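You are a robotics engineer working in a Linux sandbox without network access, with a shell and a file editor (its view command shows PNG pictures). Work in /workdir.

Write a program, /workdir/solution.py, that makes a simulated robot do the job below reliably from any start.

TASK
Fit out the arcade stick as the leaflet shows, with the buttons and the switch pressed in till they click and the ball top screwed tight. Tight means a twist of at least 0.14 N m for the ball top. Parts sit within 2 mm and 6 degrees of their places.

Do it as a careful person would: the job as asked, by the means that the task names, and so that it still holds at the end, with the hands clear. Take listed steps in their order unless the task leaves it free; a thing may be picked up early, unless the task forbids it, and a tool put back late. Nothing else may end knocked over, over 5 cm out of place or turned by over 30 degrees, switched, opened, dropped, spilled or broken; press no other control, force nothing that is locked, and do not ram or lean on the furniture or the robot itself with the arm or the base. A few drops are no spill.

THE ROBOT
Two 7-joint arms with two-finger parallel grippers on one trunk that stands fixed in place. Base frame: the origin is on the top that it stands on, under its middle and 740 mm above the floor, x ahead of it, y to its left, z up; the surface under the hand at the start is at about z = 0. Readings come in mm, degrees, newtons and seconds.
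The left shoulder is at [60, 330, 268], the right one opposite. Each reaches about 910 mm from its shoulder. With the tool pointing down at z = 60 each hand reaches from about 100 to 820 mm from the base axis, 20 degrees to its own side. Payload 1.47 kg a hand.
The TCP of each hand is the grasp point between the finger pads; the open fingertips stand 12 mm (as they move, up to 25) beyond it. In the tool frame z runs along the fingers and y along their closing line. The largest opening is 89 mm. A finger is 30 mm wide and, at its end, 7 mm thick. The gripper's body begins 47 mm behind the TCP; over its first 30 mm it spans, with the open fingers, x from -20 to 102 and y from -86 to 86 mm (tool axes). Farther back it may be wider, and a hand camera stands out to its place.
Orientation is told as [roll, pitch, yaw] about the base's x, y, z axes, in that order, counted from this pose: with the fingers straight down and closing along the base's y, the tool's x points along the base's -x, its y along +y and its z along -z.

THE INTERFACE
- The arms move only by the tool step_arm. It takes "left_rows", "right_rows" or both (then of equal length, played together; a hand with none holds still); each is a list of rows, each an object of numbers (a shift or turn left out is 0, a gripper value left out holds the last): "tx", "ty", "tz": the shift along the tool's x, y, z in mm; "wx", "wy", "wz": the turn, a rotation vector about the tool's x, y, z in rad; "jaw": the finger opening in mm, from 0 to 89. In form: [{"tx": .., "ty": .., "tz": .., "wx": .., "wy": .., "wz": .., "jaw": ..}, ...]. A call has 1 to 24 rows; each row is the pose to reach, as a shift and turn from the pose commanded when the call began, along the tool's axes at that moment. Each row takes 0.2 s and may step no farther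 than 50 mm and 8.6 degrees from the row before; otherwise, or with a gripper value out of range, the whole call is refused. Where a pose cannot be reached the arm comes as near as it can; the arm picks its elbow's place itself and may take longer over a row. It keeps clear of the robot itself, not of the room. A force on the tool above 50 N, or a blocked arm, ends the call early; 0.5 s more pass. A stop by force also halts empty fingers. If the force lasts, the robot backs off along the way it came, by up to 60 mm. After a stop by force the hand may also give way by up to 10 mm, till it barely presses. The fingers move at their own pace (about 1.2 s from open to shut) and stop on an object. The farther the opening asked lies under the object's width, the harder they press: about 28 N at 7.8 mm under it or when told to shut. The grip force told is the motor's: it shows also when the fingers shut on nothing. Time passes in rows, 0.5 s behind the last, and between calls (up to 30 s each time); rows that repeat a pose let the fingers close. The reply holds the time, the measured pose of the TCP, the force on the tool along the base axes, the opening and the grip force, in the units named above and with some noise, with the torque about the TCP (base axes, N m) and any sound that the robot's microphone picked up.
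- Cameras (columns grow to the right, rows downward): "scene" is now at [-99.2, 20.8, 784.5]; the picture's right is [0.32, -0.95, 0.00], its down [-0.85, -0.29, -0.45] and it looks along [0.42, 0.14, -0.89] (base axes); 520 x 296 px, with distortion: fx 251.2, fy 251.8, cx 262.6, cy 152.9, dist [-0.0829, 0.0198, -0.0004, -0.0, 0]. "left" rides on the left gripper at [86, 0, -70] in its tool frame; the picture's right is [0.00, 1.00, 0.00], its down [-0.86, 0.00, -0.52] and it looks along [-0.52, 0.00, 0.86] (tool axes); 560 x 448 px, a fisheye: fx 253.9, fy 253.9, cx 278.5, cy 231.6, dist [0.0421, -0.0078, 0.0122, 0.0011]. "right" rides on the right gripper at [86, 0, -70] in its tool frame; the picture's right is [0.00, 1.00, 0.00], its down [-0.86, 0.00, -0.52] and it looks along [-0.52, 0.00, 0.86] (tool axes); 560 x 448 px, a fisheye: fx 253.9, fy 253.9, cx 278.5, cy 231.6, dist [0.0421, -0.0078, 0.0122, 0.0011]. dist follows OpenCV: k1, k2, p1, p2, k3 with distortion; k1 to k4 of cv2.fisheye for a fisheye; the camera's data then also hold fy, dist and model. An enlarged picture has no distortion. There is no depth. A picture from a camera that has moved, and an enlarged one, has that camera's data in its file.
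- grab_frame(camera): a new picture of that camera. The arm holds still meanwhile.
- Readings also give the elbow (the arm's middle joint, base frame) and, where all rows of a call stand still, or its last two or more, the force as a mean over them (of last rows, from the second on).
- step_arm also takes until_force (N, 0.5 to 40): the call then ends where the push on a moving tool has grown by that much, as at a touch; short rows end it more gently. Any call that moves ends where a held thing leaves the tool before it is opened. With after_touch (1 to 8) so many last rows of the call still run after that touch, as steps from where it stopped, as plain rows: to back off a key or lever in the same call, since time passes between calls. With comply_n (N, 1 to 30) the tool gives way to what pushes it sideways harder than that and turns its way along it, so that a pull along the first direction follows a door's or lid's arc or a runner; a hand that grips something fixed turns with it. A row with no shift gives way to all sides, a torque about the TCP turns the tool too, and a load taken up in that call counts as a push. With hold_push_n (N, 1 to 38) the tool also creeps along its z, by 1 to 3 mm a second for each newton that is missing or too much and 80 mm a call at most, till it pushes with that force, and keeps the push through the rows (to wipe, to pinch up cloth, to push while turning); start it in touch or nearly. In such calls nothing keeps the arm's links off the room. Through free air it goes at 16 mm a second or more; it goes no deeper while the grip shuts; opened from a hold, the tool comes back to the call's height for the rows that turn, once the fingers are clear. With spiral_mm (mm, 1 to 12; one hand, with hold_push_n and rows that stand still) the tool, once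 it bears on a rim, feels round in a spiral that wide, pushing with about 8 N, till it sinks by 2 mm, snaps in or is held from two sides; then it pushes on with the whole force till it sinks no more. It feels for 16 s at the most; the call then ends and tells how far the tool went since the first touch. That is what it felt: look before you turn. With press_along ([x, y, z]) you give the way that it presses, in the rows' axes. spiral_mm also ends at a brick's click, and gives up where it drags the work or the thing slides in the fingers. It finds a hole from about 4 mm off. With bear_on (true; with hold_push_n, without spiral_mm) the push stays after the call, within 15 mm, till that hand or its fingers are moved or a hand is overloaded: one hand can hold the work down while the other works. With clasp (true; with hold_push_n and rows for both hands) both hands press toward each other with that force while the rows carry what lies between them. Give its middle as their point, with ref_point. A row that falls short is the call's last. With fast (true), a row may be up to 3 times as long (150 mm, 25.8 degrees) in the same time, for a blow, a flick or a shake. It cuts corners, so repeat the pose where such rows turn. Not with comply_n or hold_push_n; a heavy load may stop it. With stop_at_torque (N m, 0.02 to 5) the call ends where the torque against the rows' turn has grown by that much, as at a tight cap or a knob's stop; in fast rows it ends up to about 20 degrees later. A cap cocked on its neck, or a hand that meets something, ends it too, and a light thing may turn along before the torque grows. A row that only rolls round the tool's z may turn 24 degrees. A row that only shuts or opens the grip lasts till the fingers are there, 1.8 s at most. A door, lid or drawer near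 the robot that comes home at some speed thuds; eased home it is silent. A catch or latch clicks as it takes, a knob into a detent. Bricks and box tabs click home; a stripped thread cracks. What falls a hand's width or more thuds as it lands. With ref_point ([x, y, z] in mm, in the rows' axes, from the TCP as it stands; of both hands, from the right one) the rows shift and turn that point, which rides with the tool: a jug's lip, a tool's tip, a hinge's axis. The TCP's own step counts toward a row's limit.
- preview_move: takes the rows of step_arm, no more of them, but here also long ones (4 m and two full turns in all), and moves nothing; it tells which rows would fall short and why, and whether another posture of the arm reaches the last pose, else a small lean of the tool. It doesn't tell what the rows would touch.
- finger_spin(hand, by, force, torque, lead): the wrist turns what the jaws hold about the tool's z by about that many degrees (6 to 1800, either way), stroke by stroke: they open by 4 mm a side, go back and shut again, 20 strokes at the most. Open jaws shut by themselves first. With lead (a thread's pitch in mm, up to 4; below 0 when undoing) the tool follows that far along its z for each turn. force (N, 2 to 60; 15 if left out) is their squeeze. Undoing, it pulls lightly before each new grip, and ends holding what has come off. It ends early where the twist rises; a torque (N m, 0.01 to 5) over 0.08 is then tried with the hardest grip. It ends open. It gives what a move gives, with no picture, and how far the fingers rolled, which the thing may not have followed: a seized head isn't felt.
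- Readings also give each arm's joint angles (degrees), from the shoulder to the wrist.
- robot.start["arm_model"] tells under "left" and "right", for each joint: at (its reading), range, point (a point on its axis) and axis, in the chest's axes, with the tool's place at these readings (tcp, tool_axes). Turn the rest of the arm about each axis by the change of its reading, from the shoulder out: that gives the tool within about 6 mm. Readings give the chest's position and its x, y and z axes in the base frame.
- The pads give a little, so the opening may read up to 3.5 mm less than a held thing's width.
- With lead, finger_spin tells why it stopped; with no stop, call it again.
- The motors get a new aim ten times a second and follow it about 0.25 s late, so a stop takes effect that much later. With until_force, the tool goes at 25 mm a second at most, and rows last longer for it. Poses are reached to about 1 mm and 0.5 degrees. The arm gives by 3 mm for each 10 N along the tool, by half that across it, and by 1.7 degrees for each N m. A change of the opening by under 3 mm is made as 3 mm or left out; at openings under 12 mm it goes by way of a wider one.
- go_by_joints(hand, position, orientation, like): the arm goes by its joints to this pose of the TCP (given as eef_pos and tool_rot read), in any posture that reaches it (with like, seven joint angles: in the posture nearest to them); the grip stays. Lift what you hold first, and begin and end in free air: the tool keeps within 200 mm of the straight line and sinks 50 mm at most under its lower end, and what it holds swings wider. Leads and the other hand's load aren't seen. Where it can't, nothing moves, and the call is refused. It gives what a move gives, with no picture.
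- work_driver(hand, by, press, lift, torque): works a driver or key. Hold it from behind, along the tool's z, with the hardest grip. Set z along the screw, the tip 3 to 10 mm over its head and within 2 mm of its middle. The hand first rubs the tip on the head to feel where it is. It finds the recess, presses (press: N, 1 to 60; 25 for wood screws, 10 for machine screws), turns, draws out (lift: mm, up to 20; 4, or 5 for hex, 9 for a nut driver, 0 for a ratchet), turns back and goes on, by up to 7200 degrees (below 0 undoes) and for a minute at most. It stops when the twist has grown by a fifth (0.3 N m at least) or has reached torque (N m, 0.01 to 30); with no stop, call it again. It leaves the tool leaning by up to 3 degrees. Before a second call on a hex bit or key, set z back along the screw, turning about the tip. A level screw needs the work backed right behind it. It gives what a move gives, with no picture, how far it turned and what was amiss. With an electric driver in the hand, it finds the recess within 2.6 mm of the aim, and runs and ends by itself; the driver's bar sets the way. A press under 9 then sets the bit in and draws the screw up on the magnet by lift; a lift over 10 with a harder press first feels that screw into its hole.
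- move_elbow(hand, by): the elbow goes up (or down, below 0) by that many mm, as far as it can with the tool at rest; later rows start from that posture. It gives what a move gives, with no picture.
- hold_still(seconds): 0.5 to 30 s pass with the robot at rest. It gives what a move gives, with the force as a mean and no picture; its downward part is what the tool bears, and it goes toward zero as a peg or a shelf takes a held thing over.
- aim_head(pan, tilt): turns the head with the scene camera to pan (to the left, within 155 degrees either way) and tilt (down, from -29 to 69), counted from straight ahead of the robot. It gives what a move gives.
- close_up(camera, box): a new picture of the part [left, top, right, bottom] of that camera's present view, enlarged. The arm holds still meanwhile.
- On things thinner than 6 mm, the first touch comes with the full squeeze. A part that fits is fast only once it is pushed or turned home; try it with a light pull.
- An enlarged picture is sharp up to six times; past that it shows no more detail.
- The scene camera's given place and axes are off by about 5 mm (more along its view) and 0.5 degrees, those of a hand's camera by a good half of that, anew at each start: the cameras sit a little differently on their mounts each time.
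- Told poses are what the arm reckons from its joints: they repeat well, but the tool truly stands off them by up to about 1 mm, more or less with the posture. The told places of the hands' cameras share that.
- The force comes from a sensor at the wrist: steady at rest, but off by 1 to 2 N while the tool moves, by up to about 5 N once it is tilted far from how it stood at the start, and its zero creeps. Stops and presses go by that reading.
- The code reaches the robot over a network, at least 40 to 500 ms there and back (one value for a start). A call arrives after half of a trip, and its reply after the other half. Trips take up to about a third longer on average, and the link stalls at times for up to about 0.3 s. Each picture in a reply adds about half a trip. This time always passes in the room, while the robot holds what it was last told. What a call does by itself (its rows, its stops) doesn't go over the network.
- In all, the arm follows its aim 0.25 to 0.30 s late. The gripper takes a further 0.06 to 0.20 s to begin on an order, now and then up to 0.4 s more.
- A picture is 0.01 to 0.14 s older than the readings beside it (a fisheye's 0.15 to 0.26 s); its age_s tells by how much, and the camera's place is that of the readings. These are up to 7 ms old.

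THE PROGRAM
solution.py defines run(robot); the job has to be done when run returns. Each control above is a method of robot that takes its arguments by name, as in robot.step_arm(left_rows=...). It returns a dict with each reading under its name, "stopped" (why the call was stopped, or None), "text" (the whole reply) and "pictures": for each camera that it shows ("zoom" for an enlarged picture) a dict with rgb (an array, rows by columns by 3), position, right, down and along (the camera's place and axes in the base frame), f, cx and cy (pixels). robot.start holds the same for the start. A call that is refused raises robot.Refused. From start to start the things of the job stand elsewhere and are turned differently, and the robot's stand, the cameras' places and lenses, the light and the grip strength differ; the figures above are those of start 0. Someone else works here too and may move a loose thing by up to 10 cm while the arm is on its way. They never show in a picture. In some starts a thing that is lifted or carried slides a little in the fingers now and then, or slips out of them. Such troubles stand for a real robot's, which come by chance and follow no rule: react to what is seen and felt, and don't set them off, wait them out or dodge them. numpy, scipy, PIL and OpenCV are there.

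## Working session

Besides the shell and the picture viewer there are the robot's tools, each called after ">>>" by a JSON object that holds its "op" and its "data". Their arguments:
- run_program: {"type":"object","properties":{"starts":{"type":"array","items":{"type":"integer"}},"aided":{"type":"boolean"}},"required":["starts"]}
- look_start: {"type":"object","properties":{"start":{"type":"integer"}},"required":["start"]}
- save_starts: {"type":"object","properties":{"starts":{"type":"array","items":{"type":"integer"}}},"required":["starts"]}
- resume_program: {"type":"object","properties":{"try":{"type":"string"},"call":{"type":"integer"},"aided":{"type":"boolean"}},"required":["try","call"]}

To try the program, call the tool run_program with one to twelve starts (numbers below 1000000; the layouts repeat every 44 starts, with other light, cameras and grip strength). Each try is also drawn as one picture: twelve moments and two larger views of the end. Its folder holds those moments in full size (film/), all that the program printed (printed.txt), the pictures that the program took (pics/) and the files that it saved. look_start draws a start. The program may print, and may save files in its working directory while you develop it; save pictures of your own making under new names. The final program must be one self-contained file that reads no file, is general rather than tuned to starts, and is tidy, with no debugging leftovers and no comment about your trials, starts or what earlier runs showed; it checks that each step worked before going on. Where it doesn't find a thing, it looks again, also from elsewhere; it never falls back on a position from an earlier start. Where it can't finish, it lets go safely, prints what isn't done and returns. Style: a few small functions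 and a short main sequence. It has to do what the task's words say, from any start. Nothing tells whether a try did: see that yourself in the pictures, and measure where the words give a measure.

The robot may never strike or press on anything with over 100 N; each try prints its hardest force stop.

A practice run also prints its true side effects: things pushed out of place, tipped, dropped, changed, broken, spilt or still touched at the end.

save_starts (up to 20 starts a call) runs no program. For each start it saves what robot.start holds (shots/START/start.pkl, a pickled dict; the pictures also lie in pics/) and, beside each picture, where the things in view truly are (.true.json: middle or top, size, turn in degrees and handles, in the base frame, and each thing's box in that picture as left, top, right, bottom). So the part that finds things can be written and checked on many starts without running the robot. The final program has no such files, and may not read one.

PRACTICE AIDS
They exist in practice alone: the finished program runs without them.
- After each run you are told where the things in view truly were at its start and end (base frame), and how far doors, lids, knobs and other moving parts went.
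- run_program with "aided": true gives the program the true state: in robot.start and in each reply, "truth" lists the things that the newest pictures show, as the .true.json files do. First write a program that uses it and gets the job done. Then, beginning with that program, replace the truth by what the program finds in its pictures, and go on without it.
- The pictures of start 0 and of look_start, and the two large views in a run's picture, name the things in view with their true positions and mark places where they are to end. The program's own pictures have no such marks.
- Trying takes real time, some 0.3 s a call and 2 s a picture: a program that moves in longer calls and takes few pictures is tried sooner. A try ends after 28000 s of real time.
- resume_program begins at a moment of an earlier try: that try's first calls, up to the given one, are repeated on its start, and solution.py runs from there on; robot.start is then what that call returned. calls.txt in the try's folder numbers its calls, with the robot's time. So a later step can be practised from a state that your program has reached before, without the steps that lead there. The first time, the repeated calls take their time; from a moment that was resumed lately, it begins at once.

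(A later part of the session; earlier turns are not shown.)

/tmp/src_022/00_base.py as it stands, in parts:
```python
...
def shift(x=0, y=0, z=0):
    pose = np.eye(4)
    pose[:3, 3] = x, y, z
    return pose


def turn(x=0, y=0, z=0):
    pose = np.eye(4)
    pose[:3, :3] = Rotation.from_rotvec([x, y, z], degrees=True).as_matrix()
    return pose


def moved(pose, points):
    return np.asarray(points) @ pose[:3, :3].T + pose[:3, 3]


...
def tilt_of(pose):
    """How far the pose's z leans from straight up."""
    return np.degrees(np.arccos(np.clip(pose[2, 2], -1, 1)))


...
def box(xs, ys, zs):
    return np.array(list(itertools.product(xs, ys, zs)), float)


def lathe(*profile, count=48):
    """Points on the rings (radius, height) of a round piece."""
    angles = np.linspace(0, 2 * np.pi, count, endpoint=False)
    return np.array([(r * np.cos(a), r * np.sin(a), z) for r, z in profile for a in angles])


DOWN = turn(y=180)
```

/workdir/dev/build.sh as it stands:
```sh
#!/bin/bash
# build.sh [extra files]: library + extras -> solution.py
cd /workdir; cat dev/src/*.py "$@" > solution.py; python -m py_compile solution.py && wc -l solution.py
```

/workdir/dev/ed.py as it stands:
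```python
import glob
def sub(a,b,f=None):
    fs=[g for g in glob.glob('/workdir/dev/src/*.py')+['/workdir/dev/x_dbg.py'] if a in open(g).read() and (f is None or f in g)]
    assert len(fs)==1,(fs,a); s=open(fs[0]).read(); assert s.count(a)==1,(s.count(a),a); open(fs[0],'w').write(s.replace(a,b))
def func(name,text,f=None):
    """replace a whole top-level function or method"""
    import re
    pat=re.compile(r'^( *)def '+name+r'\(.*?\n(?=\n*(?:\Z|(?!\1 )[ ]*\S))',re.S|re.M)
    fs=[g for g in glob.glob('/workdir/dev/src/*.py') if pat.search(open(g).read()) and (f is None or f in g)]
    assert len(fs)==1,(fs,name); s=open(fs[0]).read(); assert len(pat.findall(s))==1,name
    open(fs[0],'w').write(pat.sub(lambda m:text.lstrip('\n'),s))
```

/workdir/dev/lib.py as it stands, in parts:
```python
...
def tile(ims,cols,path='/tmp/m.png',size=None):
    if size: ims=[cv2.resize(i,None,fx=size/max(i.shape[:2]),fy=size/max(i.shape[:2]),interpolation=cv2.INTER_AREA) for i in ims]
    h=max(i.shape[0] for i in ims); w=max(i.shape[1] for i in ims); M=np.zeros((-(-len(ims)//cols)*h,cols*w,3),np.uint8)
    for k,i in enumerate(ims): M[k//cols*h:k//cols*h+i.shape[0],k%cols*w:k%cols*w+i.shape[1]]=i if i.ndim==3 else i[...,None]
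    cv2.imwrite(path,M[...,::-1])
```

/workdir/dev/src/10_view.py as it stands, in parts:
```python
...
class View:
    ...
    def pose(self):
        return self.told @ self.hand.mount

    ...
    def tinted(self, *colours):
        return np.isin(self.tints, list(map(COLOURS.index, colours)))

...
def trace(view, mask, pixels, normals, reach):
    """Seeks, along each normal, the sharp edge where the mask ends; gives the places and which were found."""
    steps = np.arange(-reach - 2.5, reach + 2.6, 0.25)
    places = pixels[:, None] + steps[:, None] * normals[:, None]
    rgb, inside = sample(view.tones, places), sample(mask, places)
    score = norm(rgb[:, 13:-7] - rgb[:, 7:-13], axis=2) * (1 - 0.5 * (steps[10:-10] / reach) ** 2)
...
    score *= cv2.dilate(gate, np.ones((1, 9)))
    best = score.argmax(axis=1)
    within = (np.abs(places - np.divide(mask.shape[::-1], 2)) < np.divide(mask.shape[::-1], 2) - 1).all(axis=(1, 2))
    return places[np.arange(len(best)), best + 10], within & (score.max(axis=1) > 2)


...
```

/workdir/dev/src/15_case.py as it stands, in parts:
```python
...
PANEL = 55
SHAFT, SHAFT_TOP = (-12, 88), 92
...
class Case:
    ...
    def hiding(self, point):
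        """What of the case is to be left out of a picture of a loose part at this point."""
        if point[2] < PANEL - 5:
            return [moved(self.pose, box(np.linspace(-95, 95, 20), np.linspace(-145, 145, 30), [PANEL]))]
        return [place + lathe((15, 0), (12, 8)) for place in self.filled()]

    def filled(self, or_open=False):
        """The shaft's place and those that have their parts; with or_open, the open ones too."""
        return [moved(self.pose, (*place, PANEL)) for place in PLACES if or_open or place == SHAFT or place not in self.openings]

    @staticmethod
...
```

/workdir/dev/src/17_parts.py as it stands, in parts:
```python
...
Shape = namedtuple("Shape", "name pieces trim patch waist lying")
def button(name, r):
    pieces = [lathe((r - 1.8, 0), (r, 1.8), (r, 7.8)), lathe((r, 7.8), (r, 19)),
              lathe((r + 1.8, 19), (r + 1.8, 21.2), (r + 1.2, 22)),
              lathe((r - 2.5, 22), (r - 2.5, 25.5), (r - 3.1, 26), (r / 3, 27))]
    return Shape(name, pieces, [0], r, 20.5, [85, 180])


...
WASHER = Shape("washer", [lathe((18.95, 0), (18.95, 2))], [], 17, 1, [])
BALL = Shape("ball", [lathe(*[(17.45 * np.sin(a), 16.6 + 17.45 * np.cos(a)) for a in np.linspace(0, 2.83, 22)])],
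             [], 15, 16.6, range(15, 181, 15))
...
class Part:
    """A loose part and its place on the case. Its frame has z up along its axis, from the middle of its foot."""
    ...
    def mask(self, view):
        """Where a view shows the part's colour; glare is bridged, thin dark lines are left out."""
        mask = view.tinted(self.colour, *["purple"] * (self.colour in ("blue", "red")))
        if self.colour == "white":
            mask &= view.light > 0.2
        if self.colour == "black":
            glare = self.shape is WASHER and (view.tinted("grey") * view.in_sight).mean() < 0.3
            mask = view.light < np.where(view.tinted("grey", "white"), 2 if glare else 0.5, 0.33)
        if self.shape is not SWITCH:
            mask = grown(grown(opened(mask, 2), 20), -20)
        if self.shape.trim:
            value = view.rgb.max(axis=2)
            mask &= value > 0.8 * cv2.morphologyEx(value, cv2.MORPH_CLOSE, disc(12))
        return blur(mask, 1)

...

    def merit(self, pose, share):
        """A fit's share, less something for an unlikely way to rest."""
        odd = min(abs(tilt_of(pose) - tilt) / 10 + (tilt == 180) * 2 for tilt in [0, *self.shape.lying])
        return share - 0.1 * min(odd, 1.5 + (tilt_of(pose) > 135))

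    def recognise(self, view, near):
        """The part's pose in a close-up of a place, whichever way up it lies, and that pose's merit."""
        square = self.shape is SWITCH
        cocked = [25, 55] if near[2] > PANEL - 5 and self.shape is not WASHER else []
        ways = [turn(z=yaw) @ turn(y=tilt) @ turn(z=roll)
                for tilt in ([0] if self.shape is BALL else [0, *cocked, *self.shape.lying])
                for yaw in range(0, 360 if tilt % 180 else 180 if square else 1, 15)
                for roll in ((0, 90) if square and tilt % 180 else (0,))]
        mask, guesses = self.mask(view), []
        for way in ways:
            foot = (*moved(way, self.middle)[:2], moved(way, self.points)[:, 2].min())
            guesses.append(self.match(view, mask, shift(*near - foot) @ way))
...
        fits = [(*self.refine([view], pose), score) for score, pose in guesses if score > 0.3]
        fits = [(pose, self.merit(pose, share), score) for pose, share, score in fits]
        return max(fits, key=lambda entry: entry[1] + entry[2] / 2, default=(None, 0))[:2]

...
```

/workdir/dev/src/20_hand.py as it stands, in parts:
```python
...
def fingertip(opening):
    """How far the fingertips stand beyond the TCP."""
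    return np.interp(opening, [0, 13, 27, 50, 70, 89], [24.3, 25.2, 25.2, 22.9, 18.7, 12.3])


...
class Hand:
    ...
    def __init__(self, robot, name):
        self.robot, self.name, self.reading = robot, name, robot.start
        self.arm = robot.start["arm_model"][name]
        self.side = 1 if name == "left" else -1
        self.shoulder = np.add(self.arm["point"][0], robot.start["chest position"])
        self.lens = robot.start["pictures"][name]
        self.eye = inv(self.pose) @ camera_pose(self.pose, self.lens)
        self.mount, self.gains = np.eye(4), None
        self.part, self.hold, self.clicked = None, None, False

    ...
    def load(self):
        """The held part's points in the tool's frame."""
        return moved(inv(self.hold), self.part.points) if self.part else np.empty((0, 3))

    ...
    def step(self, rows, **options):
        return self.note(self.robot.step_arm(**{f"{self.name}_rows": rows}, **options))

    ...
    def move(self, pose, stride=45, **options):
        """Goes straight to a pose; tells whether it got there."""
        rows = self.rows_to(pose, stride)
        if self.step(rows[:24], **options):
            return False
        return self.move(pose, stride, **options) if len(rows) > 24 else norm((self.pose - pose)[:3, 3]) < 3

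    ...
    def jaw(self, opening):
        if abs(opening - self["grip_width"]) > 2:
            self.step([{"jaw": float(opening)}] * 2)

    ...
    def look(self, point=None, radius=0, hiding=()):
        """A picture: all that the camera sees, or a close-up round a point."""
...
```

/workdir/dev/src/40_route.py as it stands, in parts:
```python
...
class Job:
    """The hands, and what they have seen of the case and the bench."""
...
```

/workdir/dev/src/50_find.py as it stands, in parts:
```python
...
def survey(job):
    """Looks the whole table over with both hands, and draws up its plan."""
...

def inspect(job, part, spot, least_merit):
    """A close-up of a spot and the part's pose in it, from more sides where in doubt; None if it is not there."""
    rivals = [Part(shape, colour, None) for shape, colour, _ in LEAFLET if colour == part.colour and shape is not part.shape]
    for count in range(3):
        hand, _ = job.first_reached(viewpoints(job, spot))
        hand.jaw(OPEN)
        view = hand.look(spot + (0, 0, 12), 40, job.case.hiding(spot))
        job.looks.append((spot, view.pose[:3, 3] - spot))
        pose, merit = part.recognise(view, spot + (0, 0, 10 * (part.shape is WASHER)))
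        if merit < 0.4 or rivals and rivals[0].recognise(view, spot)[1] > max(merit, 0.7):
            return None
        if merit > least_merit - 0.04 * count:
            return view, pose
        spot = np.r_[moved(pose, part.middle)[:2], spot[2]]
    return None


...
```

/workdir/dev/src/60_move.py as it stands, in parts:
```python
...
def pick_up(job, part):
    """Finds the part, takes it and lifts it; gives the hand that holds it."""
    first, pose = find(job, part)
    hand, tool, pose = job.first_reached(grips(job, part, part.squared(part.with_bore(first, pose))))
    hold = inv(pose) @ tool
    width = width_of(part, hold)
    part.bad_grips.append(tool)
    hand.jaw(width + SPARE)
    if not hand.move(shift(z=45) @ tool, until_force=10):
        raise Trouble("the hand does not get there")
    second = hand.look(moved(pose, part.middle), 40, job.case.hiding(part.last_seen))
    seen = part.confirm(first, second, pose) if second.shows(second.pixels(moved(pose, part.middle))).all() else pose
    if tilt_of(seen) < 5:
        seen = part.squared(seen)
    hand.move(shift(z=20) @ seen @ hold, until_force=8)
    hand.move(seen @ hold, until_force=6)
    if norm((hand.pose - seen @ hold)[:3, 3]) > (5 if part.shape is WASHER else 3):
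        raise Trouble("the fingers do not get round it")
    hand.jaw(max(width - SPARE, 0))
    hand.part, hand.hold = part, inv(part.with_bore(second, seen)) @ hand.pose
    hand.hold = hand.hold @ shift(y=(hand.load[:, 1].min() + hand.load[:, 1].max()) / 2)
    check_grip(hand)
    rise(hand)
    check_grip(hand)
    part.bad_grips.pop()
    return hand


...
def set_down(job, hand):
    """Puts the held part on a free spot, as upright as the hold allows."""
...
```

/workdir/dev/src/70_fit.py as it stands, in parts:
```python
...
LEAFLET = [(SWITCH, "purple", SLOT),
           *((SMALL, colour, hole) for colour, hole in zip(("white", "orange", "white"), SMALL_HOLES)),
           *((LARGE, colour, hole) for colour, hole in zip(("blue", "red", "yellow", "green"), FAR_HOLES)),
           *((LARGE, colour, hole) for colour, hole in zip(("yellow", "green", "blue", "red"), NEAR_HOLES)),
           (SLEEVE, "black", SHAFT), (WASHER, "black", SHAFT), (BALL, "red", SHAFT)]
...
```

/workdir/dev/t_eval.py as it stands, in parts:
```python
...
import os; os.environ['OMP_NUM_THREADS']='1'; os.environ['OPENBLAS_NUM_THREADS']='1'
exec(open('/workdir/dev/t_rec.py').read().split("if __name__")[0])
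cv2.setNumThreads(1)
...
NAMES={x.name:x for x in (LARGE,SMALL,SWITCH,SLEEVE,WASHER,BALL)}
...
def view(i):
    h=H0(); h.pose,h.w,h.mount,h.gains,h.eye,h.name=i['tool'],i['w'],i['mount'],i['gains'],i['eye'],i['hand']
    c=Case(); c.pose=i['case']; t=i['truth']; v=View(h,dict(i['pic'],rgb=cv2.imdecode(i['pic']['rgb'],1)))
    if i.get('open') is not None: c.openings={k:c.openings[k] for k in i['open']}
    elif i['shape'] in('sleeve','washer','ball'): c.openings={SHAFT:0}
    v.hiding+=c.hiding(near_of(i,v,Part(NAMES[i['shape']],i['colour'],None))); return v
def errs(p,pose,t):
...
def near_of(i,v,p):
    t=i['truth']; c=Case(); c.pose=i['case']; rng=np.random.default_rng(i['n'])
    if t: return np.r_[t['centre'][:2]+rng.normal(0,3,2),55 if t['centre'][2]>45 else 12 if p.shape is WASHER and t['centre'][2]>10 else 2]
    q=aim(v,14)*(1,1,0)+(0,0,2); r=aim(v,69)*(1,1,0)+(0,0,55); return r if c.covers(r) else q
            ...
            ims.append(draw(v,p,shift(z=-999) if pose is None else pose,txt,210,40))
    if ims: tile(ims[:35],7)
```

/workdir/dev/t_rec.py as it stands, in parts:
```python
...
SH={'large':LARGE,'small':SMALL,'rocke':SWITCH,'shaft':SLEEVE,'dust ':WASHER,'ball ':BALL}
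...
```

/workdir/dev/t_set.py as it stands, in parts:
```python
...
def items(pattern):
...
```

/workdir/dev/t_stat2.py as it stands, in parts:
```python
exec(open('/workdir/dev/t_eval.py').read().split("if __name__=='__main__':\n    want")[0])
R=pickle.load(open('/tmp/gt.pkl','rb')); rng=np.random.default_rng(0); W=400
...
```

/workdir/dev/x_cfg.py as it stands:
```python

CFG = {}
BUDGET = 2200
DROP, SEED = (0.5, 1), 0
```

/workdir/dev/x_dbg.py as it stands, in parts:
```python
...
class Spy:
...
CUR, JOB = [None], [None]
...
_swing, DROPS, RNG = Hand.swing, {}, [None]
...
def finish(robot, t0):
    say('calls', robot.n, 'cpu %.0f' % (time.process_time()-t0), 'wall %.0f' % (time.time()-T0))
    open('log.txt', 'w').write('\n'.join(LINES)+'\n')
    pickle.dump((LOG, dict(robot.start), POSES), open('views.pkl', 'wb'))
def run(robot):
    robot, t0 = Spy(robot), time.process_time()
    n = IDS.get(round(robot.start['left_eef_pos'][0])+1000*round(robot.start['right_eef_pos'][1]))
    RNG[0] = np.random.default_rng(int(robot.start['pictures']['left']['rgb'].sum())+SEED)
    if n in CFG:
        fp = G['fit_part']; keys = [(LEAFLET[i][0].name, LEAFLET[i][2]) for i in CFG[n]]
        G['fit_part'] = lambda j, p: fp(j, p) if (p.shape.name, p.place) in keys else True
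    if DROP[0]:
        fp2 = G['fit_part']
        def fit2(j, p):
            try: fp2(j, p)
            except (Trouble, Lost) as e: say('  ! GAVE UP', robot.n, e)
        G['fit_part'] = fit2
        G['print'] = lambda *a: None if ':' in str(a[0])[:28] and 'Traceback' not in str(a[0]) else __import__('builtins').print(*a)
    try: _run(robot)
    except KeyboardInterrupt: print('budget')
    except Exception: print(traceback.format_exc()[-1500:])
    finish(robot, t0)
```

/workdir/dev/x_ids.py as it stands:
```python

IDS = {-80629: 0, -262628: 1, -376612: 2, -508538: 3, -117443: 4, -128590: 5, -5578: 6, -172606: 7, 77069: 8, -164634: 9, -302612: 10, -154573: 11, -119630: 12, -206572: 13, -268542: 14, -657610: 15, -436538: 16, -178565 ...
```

View /tmp/m.png

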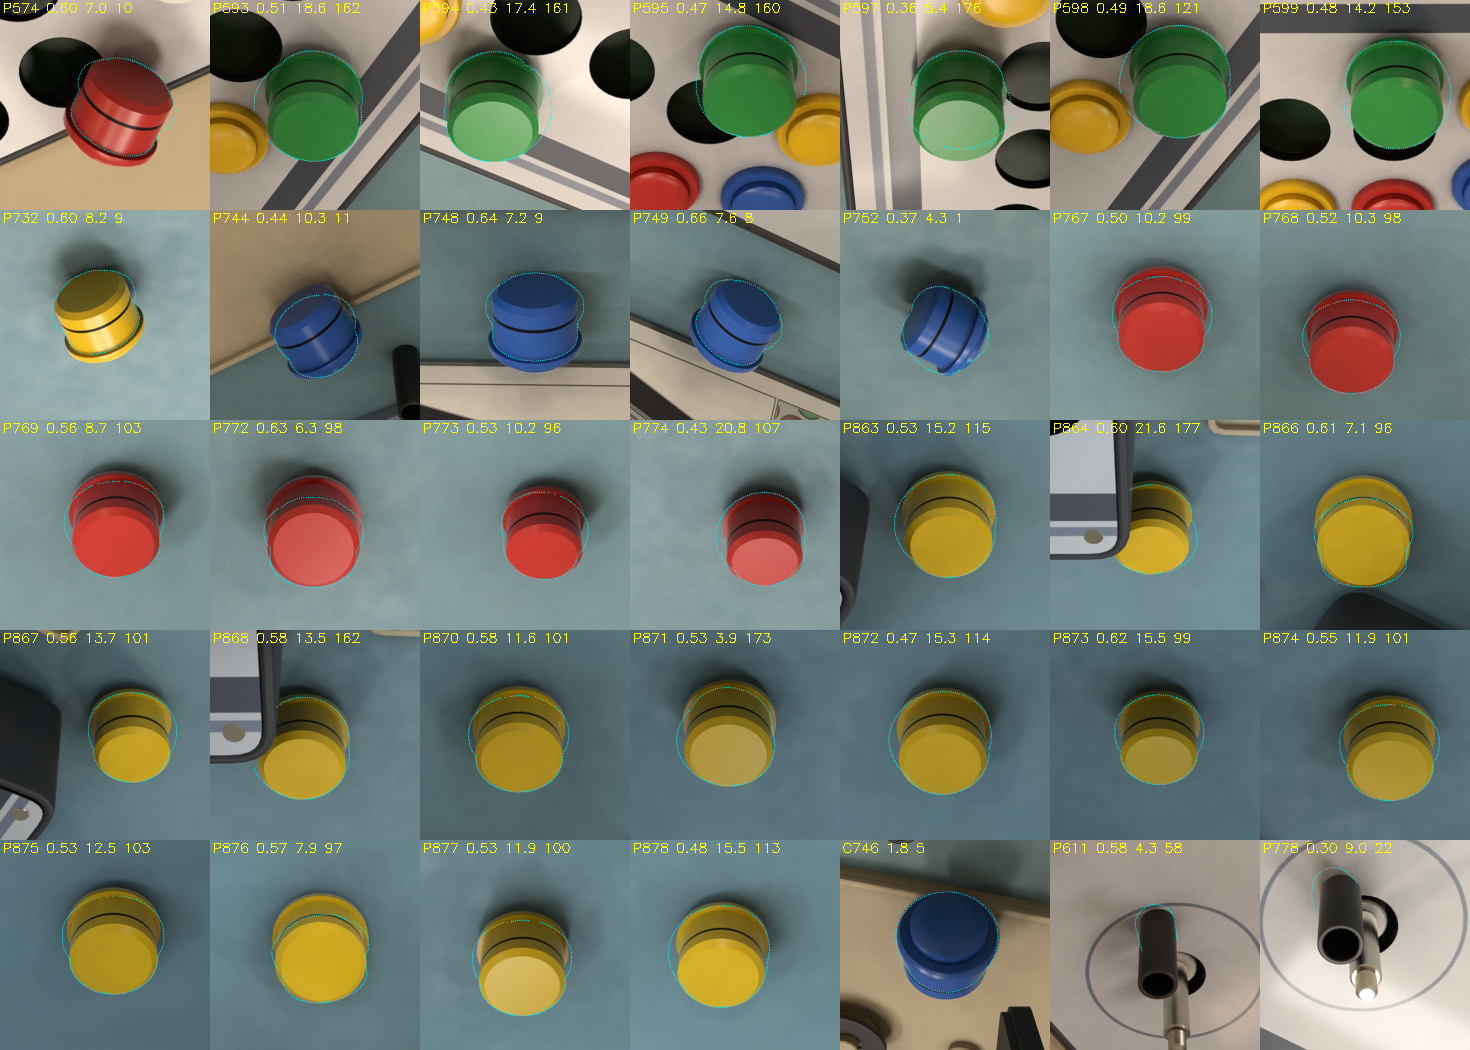

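```bash
cd /workdir && python - <<'EOF'
import sys; sys.path.insert(0,'/workdir/dev')
from ed import *
sub('''    pieces = [lathe((r - 1.8, 0), (r, 1.8), (r, 7.8)), lathe((r, 7.8), (r, 19)),
''','''    pieces = [lathe((r - 1.8, 0), (r, 1.8), (r, 6.8)), lathe((r, 6.8), (r, 7.8)), lathe((r, 7.8), (r, 19)),
''')
sub("return Shape(name, pieces, [0], r,","return Shape(name, pieces, [1], r,")
func('merit','''
    def merit(self, pose, share):
        """A fit's share, less something for an unlikely way to rest."""
        odd = min(abs(tilt_of(pose) - tilt) for tilt in [0, *self.shape.lying])
        return share - min(odd, 15) / 100 - 0.03 * (tilt_of(pose) > 135 and self.shape is not BALL)
''')
sub('''        guesses = guesses[:1] + sorted(guesses[1:], key=lambda guess: -guess[0])[:5]
''','''        guesses = guesses[:1] + sorted(guesses[1:-1], key=lambda guess: -guess[0])[:6] + guesses[1:][-1:]
''')
func('hiding','')
sub('''def inspect(''','''def hiding(case, part, spot):
    """What to leave out of a close-up of a spot: the panel if it lies beside the case, else what is fitted in the part's colour."""
    if spot[2] < PANEL - 5:
        return [moved(case.pose, box(np.linspace(-95, 95, 20), np.linspace(-145, 145, 30), [PANEL]))]
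    return [moved(case.pose, (*place, PANEL)) + (lathe((11, 0)) if place == SHAFT else lathe((16, 0), (12, 8)))
            for _, colour, place in LEAFLET if colour == part.colour and (place == SHAFT or place not in case.openings)]


def inspect(''')
sub("job.case.hiding(spot)","hiding(job.case, part, spot)")
sub("job.case.hiding(part.last_seen)","hiding(job.case, part, part.last_seen)")
s=open('dev/src/15_case.py').read().replace("\n\n\n    def filled","\n\n    def filled"); open('dev/src/15_case.py','w').write(s)
s=open('dev/t_eval.py').read()
s=s.replace("v.hiding+=c.hiding(near_of(i,v,Part(NAMES[i['shape']],i['colour'],None))); return v","p=Part(NAMES[i['shape']],i['colour'],None); v.hiding+=hiding(c,p,near_of(i,v,p)); return v")
s=s.replace("if ims: tile(ims[:35],7)","o=int(os.environ.get('O',0))\n    if ims: tile(ims[o:o+32],8,size=190)")
open('dev/t_eval.py','w').write(s)
EOF
time python dev/t_eval.py sleeve,washer,small,switch,large
```

```text
('large button', False) pos 124 bad 1 merit [0.83 0.93 0.98] err [0.92 1.61] [0.36 1.34] | neg 21 [0.8  0.81 0.81 0.84] | conf 88 bad 2 [0.87 1.53] [0.64 1.91] t 0.7
('sleeve', False) pos 51 bad 1 merit [0.78 0.93 1.  ] err [1.54 3.27] [1.24 7.08] | neg 36 [0.47 0.48 0.51 0.55] | conf 42 bad 1 [0.84 1.96] [0.54 1.85] t 0.4
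('small button', False) pos 20 bad 1 merit [0.78 0.86 0.92] err [1.28 2.79] [0.44 2.87] | neg 5 [0.   0.05 0.1  0.64] | conf 13 bad 2 [1.18 2.71] [1.34 1.91] t 0.6
('small button', True) pos 81 bad 14 merit [0.43 0.91 0.98] err [1.85 4.46] [0.74 1.19] | neg 11 [0.   0.08 0.21 0.24] | conf 33 bad 1 [0.95 1.35] [0.62 1.48] t 0.6
('switch', False) pos 76 bad 8 merit [0.69 0.83 0.92] err [1.86 4.57] [0.92 2.23] | neg 8 [0.   0.   0.25 0.28] | conf 66 bad 2 [0.96 1.69] [0.47 1.63] t 0.8
('washer', False) pos 51 bad 3 merit [0.84 0.96 1.  ] err [1.06 3.17] [0.38 2.87] | neg 37 [0.29 0.34 0.34 0.37] | conf 44 bad 1 [0.8 1.2] [0.5 2.7] t 0.1
real	3m10.026s
user	6m1.389s
sys	0m12.100s
```

View /tmp/m.png

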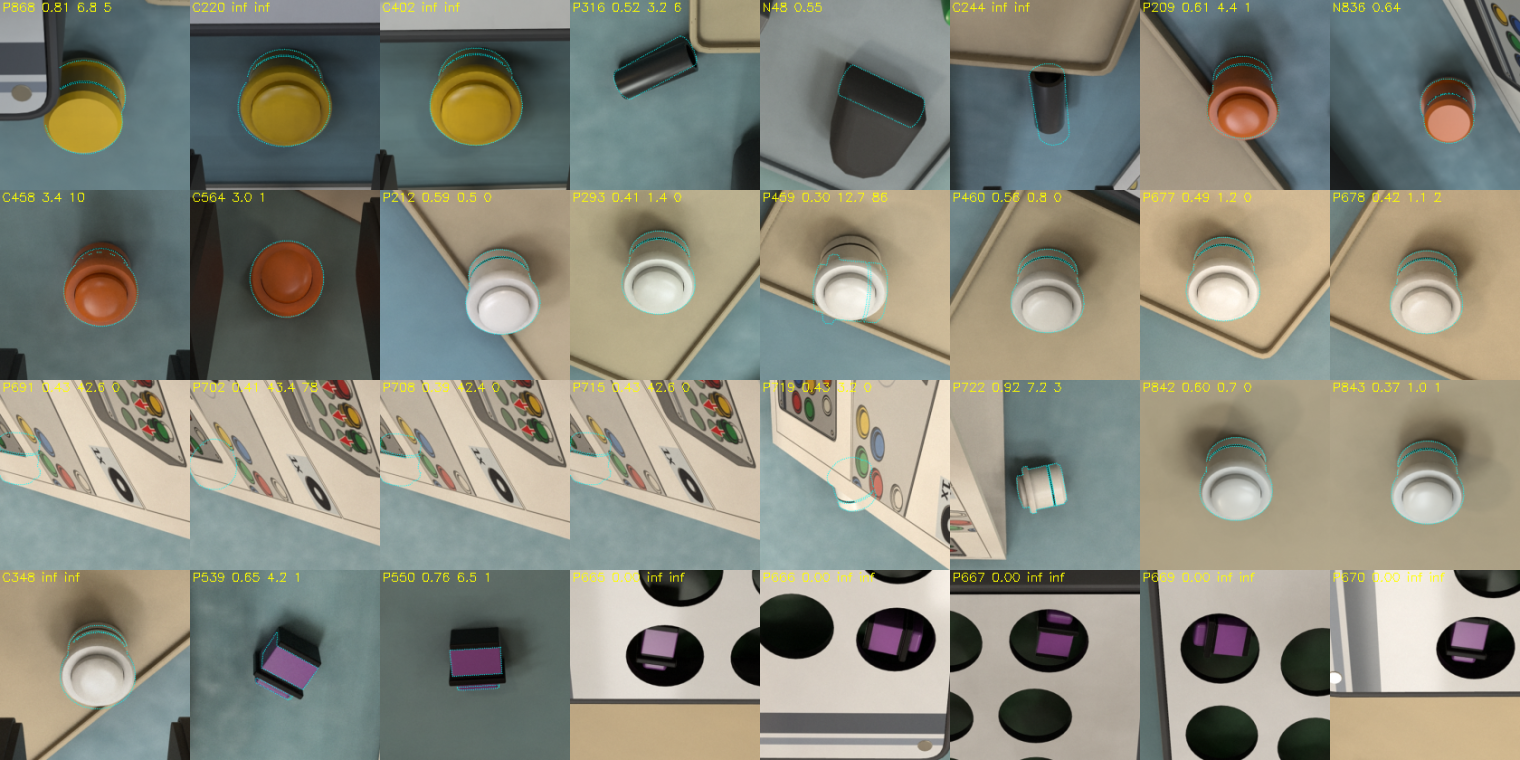

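```bash
cd /workdir && python - <<'EOF'
import sys; sys.path.insert(0,'/workdir/dev')
from ed import *
sub("gate = inside[:, :-20] * (1 - 0.75 * inside[:, 20:])","gate = (inside[:, :-20] + FLOOR) * (1 - 0.75 * inside[:, 20:])")
sub('''            mask &= view.light > 0.2
''','''            _, green, blue = np.moveaxis(view.rgb * view.hand.gains + 8, -1, 0)
            mask = (mask | view.tinted("tray") & (blue / green > W0 + W1 * view.light)) & (view.light > 0.2)
''')
EOF
cat > /tmp/e.sh <<'EOF'
cd /workdir; for X in "$@"; do echo "$X"; X="$X" python dev/t_eval.py $SH $PAT | sed -E 's/err \[[^|]*\|/|/'; done
EOF
SH=white PAT='02[23]|024_start(8|11)' bash /tmp/e.sh "FLOOR=0.15;W0=9;W1=0" "FLOOR=0;W0=.7;W1=.14" "FLOOR=0.15;W0=.7;W1=.14" "FLOOR=0.3;W0=9;W1=0"
```

```text
FLOOR=0.15;W0=9;W1=0
('small button', True) pos 44 bad 3 merit [0.86 0.98 0.99] | neg 2 [0 0] | conf 31 bad 0 [0.95 1.31] [0.55 1.04] t 1.0
FLOOR=0;W0=.7;W1=.14
('small button', True) pos 44 bad 0 merit [0.89 0.97 0.99] | neg 2 [0 0] | conf 31 bad 1 [0.95 1.39] [0.55 1.02] t 0.9
FLOOR=0.15;W0=.7;W1=.14
('small button', True) pos 44 bad 0 merit [0.95 0.98 0.99] | neg 2 [0 0] | conf 31 bad 1 [0.95 1.39] [0.58 1.1 ] t 0.8
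FLOOR=0.3;W0=9;W1=0
('small button', True) pos 44 bad 4 merit [0.87 0.98 0.99] | neg 2 [0 0] | conf 31 bad 0 [0.94 1.31] [0.56 1.04] t 0.9
```

```bash
cd /workdir && python - <<'EOF'
import sys; sys.path.insert(0,'/workdir/dev')
from ed import *
sub("+ FLOOR)","+ 0.12)"); sub("W0 + W1 *","0.7 + 0.14 *")
EOF
python dev/t_eval.py sleeve,washer,small,switch,large,ball | sed -E 's/err \[[^|]*\|/|/'; python dev/t_case.py 024_start8 024_start6; python dev/an.py 024 4 11 | sed -E 's/\| [0-9]+ step \{\}[^|]*thud//g; s/\| ! [0-9]+ [a-z_]+ it slipped out of the fingers//g; s/(survey [0-9]+) [^|]*/\1 /g' | cut -c1-420
```

```text
('ball', False) pos 41 bad 0 merit [0.92 0.98 1.  ] | neg 40 [0.99 1.   1.   1.  ] | conf 30 bad 0 [0.89 1.64] [0. 0.] t 0.1
('large button', False) pos 124 bad 1 merit [0.88 0.95 0.98] | neg 21 [0.82 0.84 0.84 0.84] | conf 88 bad 0 [0.84 1.52] [0.63 1.74] t 0.7
('sleeve', False) pos 51 bad 1 merit [0.79 0.94 1.  ] | neg 36 [0.5  0.54 0.57 0.58] | conf 42 bad 1 [0.84 1.89] [0.39 1.6 ] t 0.5
('small button', False) pos 20 bad 0 merit [0.87 0.96 0.98] | neg 5 [0.   0.08 0.09 0.9 ] | conf 13 bad 1 [1.18 1.38] [0.83 1.59] t 0.6
('small button', True) pos 81 bad 6 merit [0.82 0.96 0.99] | neg 11 [0.1  0.12 0.23 0.26] | conf 33 bad 1 [0.94 1.38] [0.57 1.08] t 0.7
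('switch', False) pos 76 bad 7 merit [0.74 0.84 0.92] | neg 8 [0.   0.   0.27 0.27] | conf 66 bad 2 [0.92 1.65] [0.45 1.62] t 1.0
('washer', False) pos 51 bad 3 merit [0.85 0.97 1.  ] | neg 37 [0.31 0.32 0.4  0.41] | conf 44 bad 1 [0.77 1.22] [0.47 2.77] t 0.1
024_start6 0.95 0.93 0.00 0.00 | 
024_start8 0.96 0.96 0.00 0.34 | 0.95 0.85 0.93 0.86 | 67 65 99 93 91 98 100 100 91 96 96 100 95 97 96 98
##### 024_start4 calls 2201 cpu 316 wall 5394
   purple switch | ! DROP 89 [353.8 -86.3 174.7]  | survey 138 | survey 196 | ! GAVE UP 210 it is nowhere to be seen
   white S | ! DROP 295 [ 345.1 -167.7 156. ]   | survey 348 | ! 357 pick_up no hand gets there | survey 403 | ! 415 pick_up no hand gets there | survey 461 | ! 474 pick_up no hand gets there | ! 478 pick_up no hand gets there | survey 524 | survey 599 | ! 607 pick_up no hand gets there | ! 611 pick_up no hand gets there | survey 660 | ! 669 pick_up no hand gets there | ! 673 pick_up no hand gets there | survey 719 |
   red L | ! DROP 1044 [458.6 -45.3 156.7]  
   yellow L | ! DROP 1090 [ 457.2 -138.4 157.5]   | survey 1139 
   blue L | ! DROP 1307 [349.6 253.5 157. ]   | survey 1357 | survey 1430 
   red L | ! 1514 bring_to_place it does not go in | ! 1546 bring_to_place it does not go in | ! 1585 bring_to_place it does not go in | ! 1619 bring_to_place it does not go in | ! DROP 1622 [ 464.2 -445.7 154.6]   | survey 1670 | survey 1737 | ! 1754 inspect no hand gets there | ! GAVE UP 1760 it is nowhere to be seen
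   black sleeve | confirm 1768 err -0. -0.6 -1.8 | ! DROP 1773 [334.7 122.8 156.7]  | ! 1778 height_over_seat it is not on the shaft
   black washer | ! DROP 1823 [318.8 140.9 157.1]  | survey 1872 | ! 1883 pick_up it is not in the fingers | ! 1896 pick_up it is not in the fingers | ! 1910 pick_up it is not in the fingers | survey 1960 | survey 2022 | ! 2033 pick_up it is not in the fingers | ! 2046 pick_up it is not in the fingers | ! 2059 pick_up it is not in the fingers | ! 2072 pick_up it is not in the fingers | survey 2122 | ! 2133 pick_up it
   purple switch:140 i6, white S:28, orange S:28 s1, white S:736 i35, blue L:28, red L:46 p2 i2 s1, yellow L:118 p3 i4 s1, green L:30 s1, yellow L:28, green L:34 s1, blue L:198 p4 i6 s1, red L:276 p4 i12 s12, black sleeve:45 p2 i2 s1, black washer:396 i22
##### 024_start11 calls 2201 cpu 206 wall 4451
   purple switch | ! DROP 88 [600.4 444.6 200.4]   | survey 138 
   white S | ! DROP 227 [407.1 77.8 155.4] 
   orange S | ! DROP 272 [496.4 419.2 202.9]   | survey 322 | confirm 333 err -1. 1.6 2.8
   red L | ! DROP 464 [366.3 -10.9 159.9] 
   yellow L | load 538 foot moved [0. 0.7 1.8] turn [-0. 0. -0.] err [-0.7 0.2 0.5] tilt 1
   green L | load 571 foot moved [ 0. -0.5 5.4] turn [-0. 0. -0.] err [-0.1 -0.6 0.4] tilt 6
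   yellow L | ! DROP 595 [256.6 20. 188.8]  | survey 644 
   green L | ! DROP 711 [342. 78.6 155.7]  | survey 760 | survey 817 | ! GAVE UP 830 it is nowhere to be seen
   blue L | ! DROP 843 [511. 463.5 158.1]   | survey 893 | case [339.9 120.5] 0.18 moved 3.1
   black sleeve | ! DROP 973 [351.5 202.2 161.1] 
   black washer | ! 1055 bring_to_place it does not go over the sleeve | ! 1073 pick_up it is not in the fingers | ! 1086 pick_up it is not in the fingers | ! 1100 pick_up it is not in the fingers | ! 1113 pick_up it is not in the fingers | survey 1162 | ! 1175 pick_up it is not in the fingers | ! 1188 pick_up it is not in the fingers | ! 1201 pick_up it is not in the fingers | ! 1217 pick_up it is not in the fingers
   red ball | ! DROP 1343 [295.5 69.9 310.7]   | survey 1394 | ! short 1406 right [ 160.7 -292.1 78.5] [ 161.1 -291.9 102.7] | ! 1406 pick_up the hand does not get there | ! 1411 pick_up no hand gets there | ! short 1459 right [ 157.8 -284.4 74.6] [ 157.7 -284.8 108.5] | ! 1459 pick_up the hand does not get there | ! 1465 pick_up no hand gets there | ! short 1524 left [ 161.3 -286.3 74.4] [ 161.5 -286.8 99.9] | ! 152
   purple switch:134 p4 i5 r1, white S:53 p2 i2, orange S:119 p3 i4 s1, white S:34 s1, blue L:30 s1, red L:80 p3 i4 s1, yellow L:28, green L:33, yellow L:116 p3 i4, green L:133 i6, blue L:95 p2 i3 s1, red L:34 i2 s1, black sleeve:47 p2 i2 s1, black washer:315 i17, red ball:880 i13 r263
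```

```bash
cd /workdir && awk '/== the black washer/,/1087/' runs/024_start11/log.txt | grep -v merit | cut -c1-135 | awk 'NR<16 || NR>34' | head -34; awk '/== the black washer/,/1897/' runs/024_start4/log.txt | grep -v merit | cut -c1-135 | tail -6; grep -E "^10(69|7[0-4]) " runs/024_start11/calls.txt
```

```text
== the black washer call 1006 t=1604
  inspect 1009 [304. 332.   2.] left [301.8 331.9  11.5] t3.1
    1012 step {'until_force': 10} [301.3 332.1  79.2] F [ 0.3 -0.7  1.4] w 50.4  
  confirm 1014 [303.9 332.6  12.2] t0.4 moved [2.1 0.7 0.7] err [-0.1 -0.4  0.2] tilt 0
    1015 step {'until_force': 8} [304.2 332.2  53.4] F [ 0.4 -0.2  1.7] w 50.4  
    1016 step {'until_force': 6} [304.1 332.2  33.5] F [ 0.5 -0.4  1.4] w 50.4  
  picked 1018 left hold [ 0.  -0.4 21.3] t179.6 lean 1 w 38.2
  case [340.6 120. ] 0.26 moved 0.1
  load 1023 foot moved [-0.   0.6  0.2] turn [ 0. -0.  0.] err [-0.2 -0.4 -0.4] tilt 0
    1025 step {'until_force': 8} [327.5 208.  118.5] F [ 0.3 -0.5  1.4] w 38.2  
    1026 step {'until_force': 5} [327.8 208.2 109. ] F [ 0.2 -0.4  1.6] w 38.2  
    1027 step {'until_force': 2} [327.9 208.  104.6] F [ 0.2 -0.4  1.7] w 38.2 stopped in row 9 (left hand): the force on the tool chan
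    1028 step {'until_force': 5} [328.2 207.9 109.1] F [ 0.1 -0.7  1.3] w 38.2  
    1029 step {'until_force': 2} [328.4 207.8 104.5] F [ 0.3 -0.6  1.8] w 38.2 stopped in row 9 (left hand): the force on the tool chan
    1030 step {'until_force': 5} [325.8 209.2 108. ] F [ 0.  -0.2  1.1] w 38.2  
    1050 step {'until_force': 5} [326.3 205.8 108.2] F [ 0.1 -0.5  1.2] w 38.2  
    1051 step {'until_force': 2} [326.8 206.2 104.6] F [ 0.4 -0.2  1.7] w 38.2 stopped in row 9 (left hand): the force on the tool chan
    1052 step {'until_force': 5} [329.  210.  108.7] F [ 0.5 -0.4  1.6] w 38.2  
    1053 step {'until_force': 2} [328.9 209.6 104.5] F [ 0.4 -0.4  2. ] w 38.2 stopped in row 8 (left hand): the force on the tool chan
    1054 step {'until_force': 5} [325.3 207.5 107.9] F [ 0.3 -0.5  1.2] w 38.2  
    1055 step {'until_force': 2} [326.  207.6 104.5] F [ 0.1 -0.3  1.9] w 38.2 stopped in row 9 (left hand): the force on the tool chan
  ! 1055 bring_to_place it does not go over the sleeve
    1058 step {'until_force': 5} [511.1 464.8  27.9] F [ 0.3 -0.4  1.4] w 38.2  
    1059 step {'until_force': 2.5} [511.8 464.8  24.7] F [ 0.2 -0.5  1.5] w 38.2 stopped in row 6 (left hand): the force on the tool ch
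  inspect 1065 [512. 464.   0.] left [512.7 464.5   0.2] t0.6
    1068 step {'until_force': 10} [512.1 464.1  67. ] F [ 0.3 -0.4  1.6] w 49.7  
  confirm 1070 [512.7 464.4   0.3] t0.5 moved [-0.  -0.2  0.2] err [-0.3 -0.6  0.3] tilt 0
    1071 step {'until_force': 8} [512.6 464.5  41.8] F [ 0.1 -0.1  1.2] w 49.7  
    1072 step {'until_force': 6} [512.7 464.8  23.3] F [-1.4  0.   4.3] w 49.7  
  ! 1073 pick_up it is not in the fingers
  ! short 1074 left [515.2 464.7 155. ] [512.8 465.1 150.2]
  inspect 1078 [515.2 464.7   0. ] left [512.4 465.3   0.6] t0.6
    1081 step {'until_force': 10} [511.7 464.6  67.3] F [ 0.2 -0.3  1.1] w 50.0  
  confirm 1083 [512.2 465.5   0.2] t0.6 moved [-0.2  0.1 -0.4] err [-0.8 -0.5  0.2] tilt 0
    1891 step {'until_force': 10} [347.9 142.2 123.1] F [0.7 0.8 0.7] w 49.9  
  confirm 1893 [342.1 135.5  55.7] t1.2 moved [ 0.1 -0.1  0.2] err [ 0.2 -0.5  0.7] tilt 0
    1894 step {'until_force': 8} [348.3 142.   98.2] F [0.7 1.2 0.7] w 49.9  
    1895 step {'until_force': 6} [349.  141.7  77.7] F [0.8 0.9 0.7] w 49.9  
  ! 1896 pick_up it is not in the fingers
    1897 step {} [349.  142.1  87.8] F [0.6 1.1 0.5] w 25.5 stopped in row 1 (left hand): the held thing left the tool;  
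1069 1710.5 s close_up
1070 1712.3 s step_arm
1071 1713.7 s step_arm
1072 1715.3 s step_arm
1073 1716.5 s step_arm
1074 1718.2 s go_by_joints
```

```bash
cd /workdir && cat > dev/x_exp.py <<'EOF'

def truth(robot, name):
    return next((t for t in robot.truth if t['name'] == name), None)
def run(robot):
    robot = Spy(robot); RNG[0] = np.random.default_rng(0)
    job = Job(robot); survey(job)
    w = Part(WASHER, 'black', SHAFT); CUR[0] = w
    hand = pick_up(job, w); set_down(job, hand)
    print('down at call', robot.n, w.last_seen)
    for lean, push, squeeze in [(0, 6, 12), (0, 15, 12), (0, 25, 4), (12, 8, 12), (25, 8, 12), (0, 0, 4)]:
        hand.look(); t = truth(robot, 'dust washer'); c = np.array(t['centre'], float); c[2] = 0
        x, y, _ = hand.pose[:3, 0]
        tool = shift(*c) @ turn(z=np.degrees(np.arctan2(-y, -x))) @ turn(y=lean) @ DOWN @ shift(x=-14*(lean > 0)*np.sign(lean), z=-fingertip(44))
        hand.jaw(44); hand.move(shift(z=10) @ tool); hand.move(shift(z=-4) @ tool, stride=1, until_force=2)
        z0 = hand.pose[2, 3]
        if push: hand.step([{}]*5, hold_push_n=push)
        else: hand.move(shift(z=0.6) @ hand.pose)
        z1, f1 = hand.pose[2, 3], hand['contact_force']
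        hand.jaw(38-squeeze); hand.step([{}]*3); w1, f2 = hand['grip_width'], hand['contact_force']
        hand.move(shift(z=25) @ hand.pose, stride=3); hand.look()
        print(lean, push, squeeze, 'z %.1f %.1f' % (z0, z1), f1[2], f2[2], 'w', w1, hand['grip_width'], truth(robot, 'dust washer')['centre'])
        hand.move(shift(z=-30) @ hand.pose, until_force=3); hand.jaw(50); hand.move(shift(z=60) @ hand.pose)
    finish(robot, 0)
EOF
printf "\nCFG = {}\nBUDGET = 2200\nDROP, SEED = (0, 1), 0\n" > dev/x_cfg.py; dev/build.sh dev/x_ids.py dev/x_cfg.py dev/x_dbg.py dev/x_exp.py
```

```text
1533 solution.py
```

>>> {"op": "run_program", "data": {"starts": [11], "aided": true}}

```text
start 11: the program ran to its end; ended at 250 s after 172 calls; force stops 1, the hardest at 50 N; side effects: none; picture: runs/025_start11/film.png
truly, at the start (base frame, mm): shaft sleeve middle [486.0, 176.0, 16.0], turned -125.0 degrees; dust washer middle [304.0, 333.0, 13.0], turned 89.0 degrees; large arcade button middle [126.0, -43.0, 14.0], turned -163.0 degrees; large arcade button middle [413.0, 334.0, 18.0], turned 23.0 degrees; large arcade button middle [182.0, -118.0, 14.0], turned -145.0 degrees; large arcade button middle [476.0, 48.0, 14.0], turned -163.0 degrees; large arcade button middle [113.0, 55.0, 14.0], turned 142.0 degrees; large arcade button middle [502.0, -136.0, 14.0], turned 59.0 degrees; large arcade button middle [190.0, 481.0, 14.0], turned 148.0 degrees; large arcade button middle [356.0, -78.0, 18.0], turned -125.0 degrees; small arcade button middle [230.0, -225.0, 14.0], turned -134.0 degrees; small arcade button middle [495.0, 420.0, 14.0], turned -16.0 degrees; small arcade button middle [346.0, -285.0, 14.0], turned 18.0 degrees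; rocker switch middle [162.0, 143.0, 8.0], turned 113.0 degrees; ball top middle [406.0, 455.0, 17.0], turned 96.0 degrees; arcade stick case middle [340.0, 120.0, 46.0], turned -90.0 degrees
truly, at the end (base frame, mm): dust washer middle [589.0, 437.0, 1.0], turned 40.0 degrees; large arcade button middle [126.0, -43.0, 14.0], turned -163.0 degrees; large arcade button middle [413.0, 334.0, 18.0], turned 23.0 degrees; large arcade button middle [182.0, -118.0, 14.0], turned -145.0 degrees; large arcade button middle [476.0, 48.0, 14.0], turned -163.0 degrees; large arcade button middle [113.0, 55.0, 14.0], turned 142.0 degrees; large arcade button middle [502.0, -136.0, 14.0], turned 59.0 degrees; large arcade button middle [356.0, -78.0, 18.0], turned -125.0 degrees; small arcade button middle [230.0, -225.0, 14.0], turned -134.0 degrees; small arcade button middle [495.0, 420.0, 14.0], turned -16.0 degrees; small arcade button middle [346.0, -285.0, 14.0], turned 18.0 degrees; rocker switch middle [162.0, 143.0, 8.0], turned 113.0 degrees; ball top middle [406.0, 455.0, 17.0], turned 96.0 degrees; white faceplate middle [409.0, 608.0, 15.0], turned -90.0 degrees; kitting tray middle [332.0, 363.0, 9.0], turned -91.0 degrees; green face button middle [341.0, 548.0, 13.0], turned -90.0 degrees
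down at call 88 [584. 440.   0.]
0 6 12 z 24.1 24.0 4.7 8.7 w 26.3 25.9 [584.0, 438.0, 1.0]
0 15 12 z 24.2 23.2 12.0 2.3 w 26.6 26.6 [589.0, 436.0, 1.0]
0 25 4 z 24.0 23.9 26.0 25.8 w 32.4 33.8 [588.0, 433.0, 1.0]
12 8 12 z 26.6 26.5 6.2 9.9 w 25.9 25.9 [589.0, 433.0, 1.0]
25 8 12 z 28.2 27.7 8.8 10.6 w 26.3 25.6 [589.0, 433.0, 1.0]
0 0 4 z 24.3 24.3 0.3 2.8 w 33.5 33.5 [587.0, 436.0, 1.0]
```

```bash
cd /workdir && cat > dev/x_exp.py <<'EOF'

def truth(robot, name):
    return next((t for t in robot.truth if t['name'] == name), None)
def run(robot):
    robot = Spy(robot); RNG[0] = np.random.default_rng(0)
    robot.start = dict(pickle.load(open('/workdir/shots/11/start.pkl', 'rb')), **{k: v for k, v in robot.start.items() if k != 'pictures'})
    job = Job(robot); hand = job.hands[1]; CUR[0] = 'x'
    for push, widths in [(2, (41, 38, 35, 32)), (-0.5, (40, 37)), (10, (39.5, 36.5))]:
        hand.look(); t = truth(robot, 'dust washer'); c = np.array(t['centre'], float); c[2] = 0
        x, y, _ = hand.pose[:3, 0]
        tool = shift(*c) @ turn(z=np.degrees(np.arctan2(-y, -x))) @ DOWN @ shift(z=-fingertip(44))
        hand.jaw(45); hand.move(shift(z=10) @ tool); hand.move(shift(z=-4) @ tool, stride=0.7, until_force=2)
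        if push > 2: hand.step([{}]*5, hold_push_n=push)
        if push < 0: hand.move(shift(z=0.8) @ hand.pose)
        for w in widths:
            hand.step([{'jaw': w}]*3); hand.look(c, 30)
            print(push, w, 'z', hand.pose[2, 3], hand['contact_force'], hand['grip_width'], hand['grip_force'], truth(robot, 'dust washer'))
        hand.move(shift(z=25) @ hand.pose, stride=3); hand.look()
        print(hand['grip_width'], truth(robot, 'dust washer')['centre'])
        hand.move(shift(z=-22) @ hand.pose, until_force=3); hand.jaw(50); hand.move(shift(z=60) @ hand.pose)
    finish(robot, 0)
EOF
ls shots/11/start.pkl; python - <<'EOF'
import pickle
s=pickle.load(open('/workdir/shots/11/start.pkl','rb'))
lens={k:{a:b for a,b in v.items() if a!='rgb'} for k,v in s['pictures'].items()}
t=open('/workdir/dev/x_exp.py').read()
import numpy as np
def plain(x): return {k:plain(v) for k,v in x.items()} if isinstance(x,dict) else np.asarray(x).tolist()
keep={k:plain(s[k]) for k in s if k in('arm_model','chest position','left_eef_pos','left_tool_rot','right_eef_pos','right_tool_rot')}
t=t.replace("    robot.start = dict(pickle.load(open('/workdir/shots/11/start.pkl', 'rb')), **{k: v for k, v in robot.start.items() if k != 'pictures'})\n    job = Job(robot);",f"    now = robot.start; robot.start = dict({keep!r}, pictures={{k: dict(v, rgb=np.zeros((448, 560, 3))) for k, v in {plain(lens)!r}.items()}})\n    job = Job(robot)\n    for h in job.hands: h.reading = now\n   ")
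open('/workdir/dev/x_exp.py','w').write(t)
EOF
dev/build.sh dev/x_ids.py dev/x_cfg.py dev/x_dbg.py dev/x_exp.py
```

```text
shots/11/start.pkl
1533 solution.py
```

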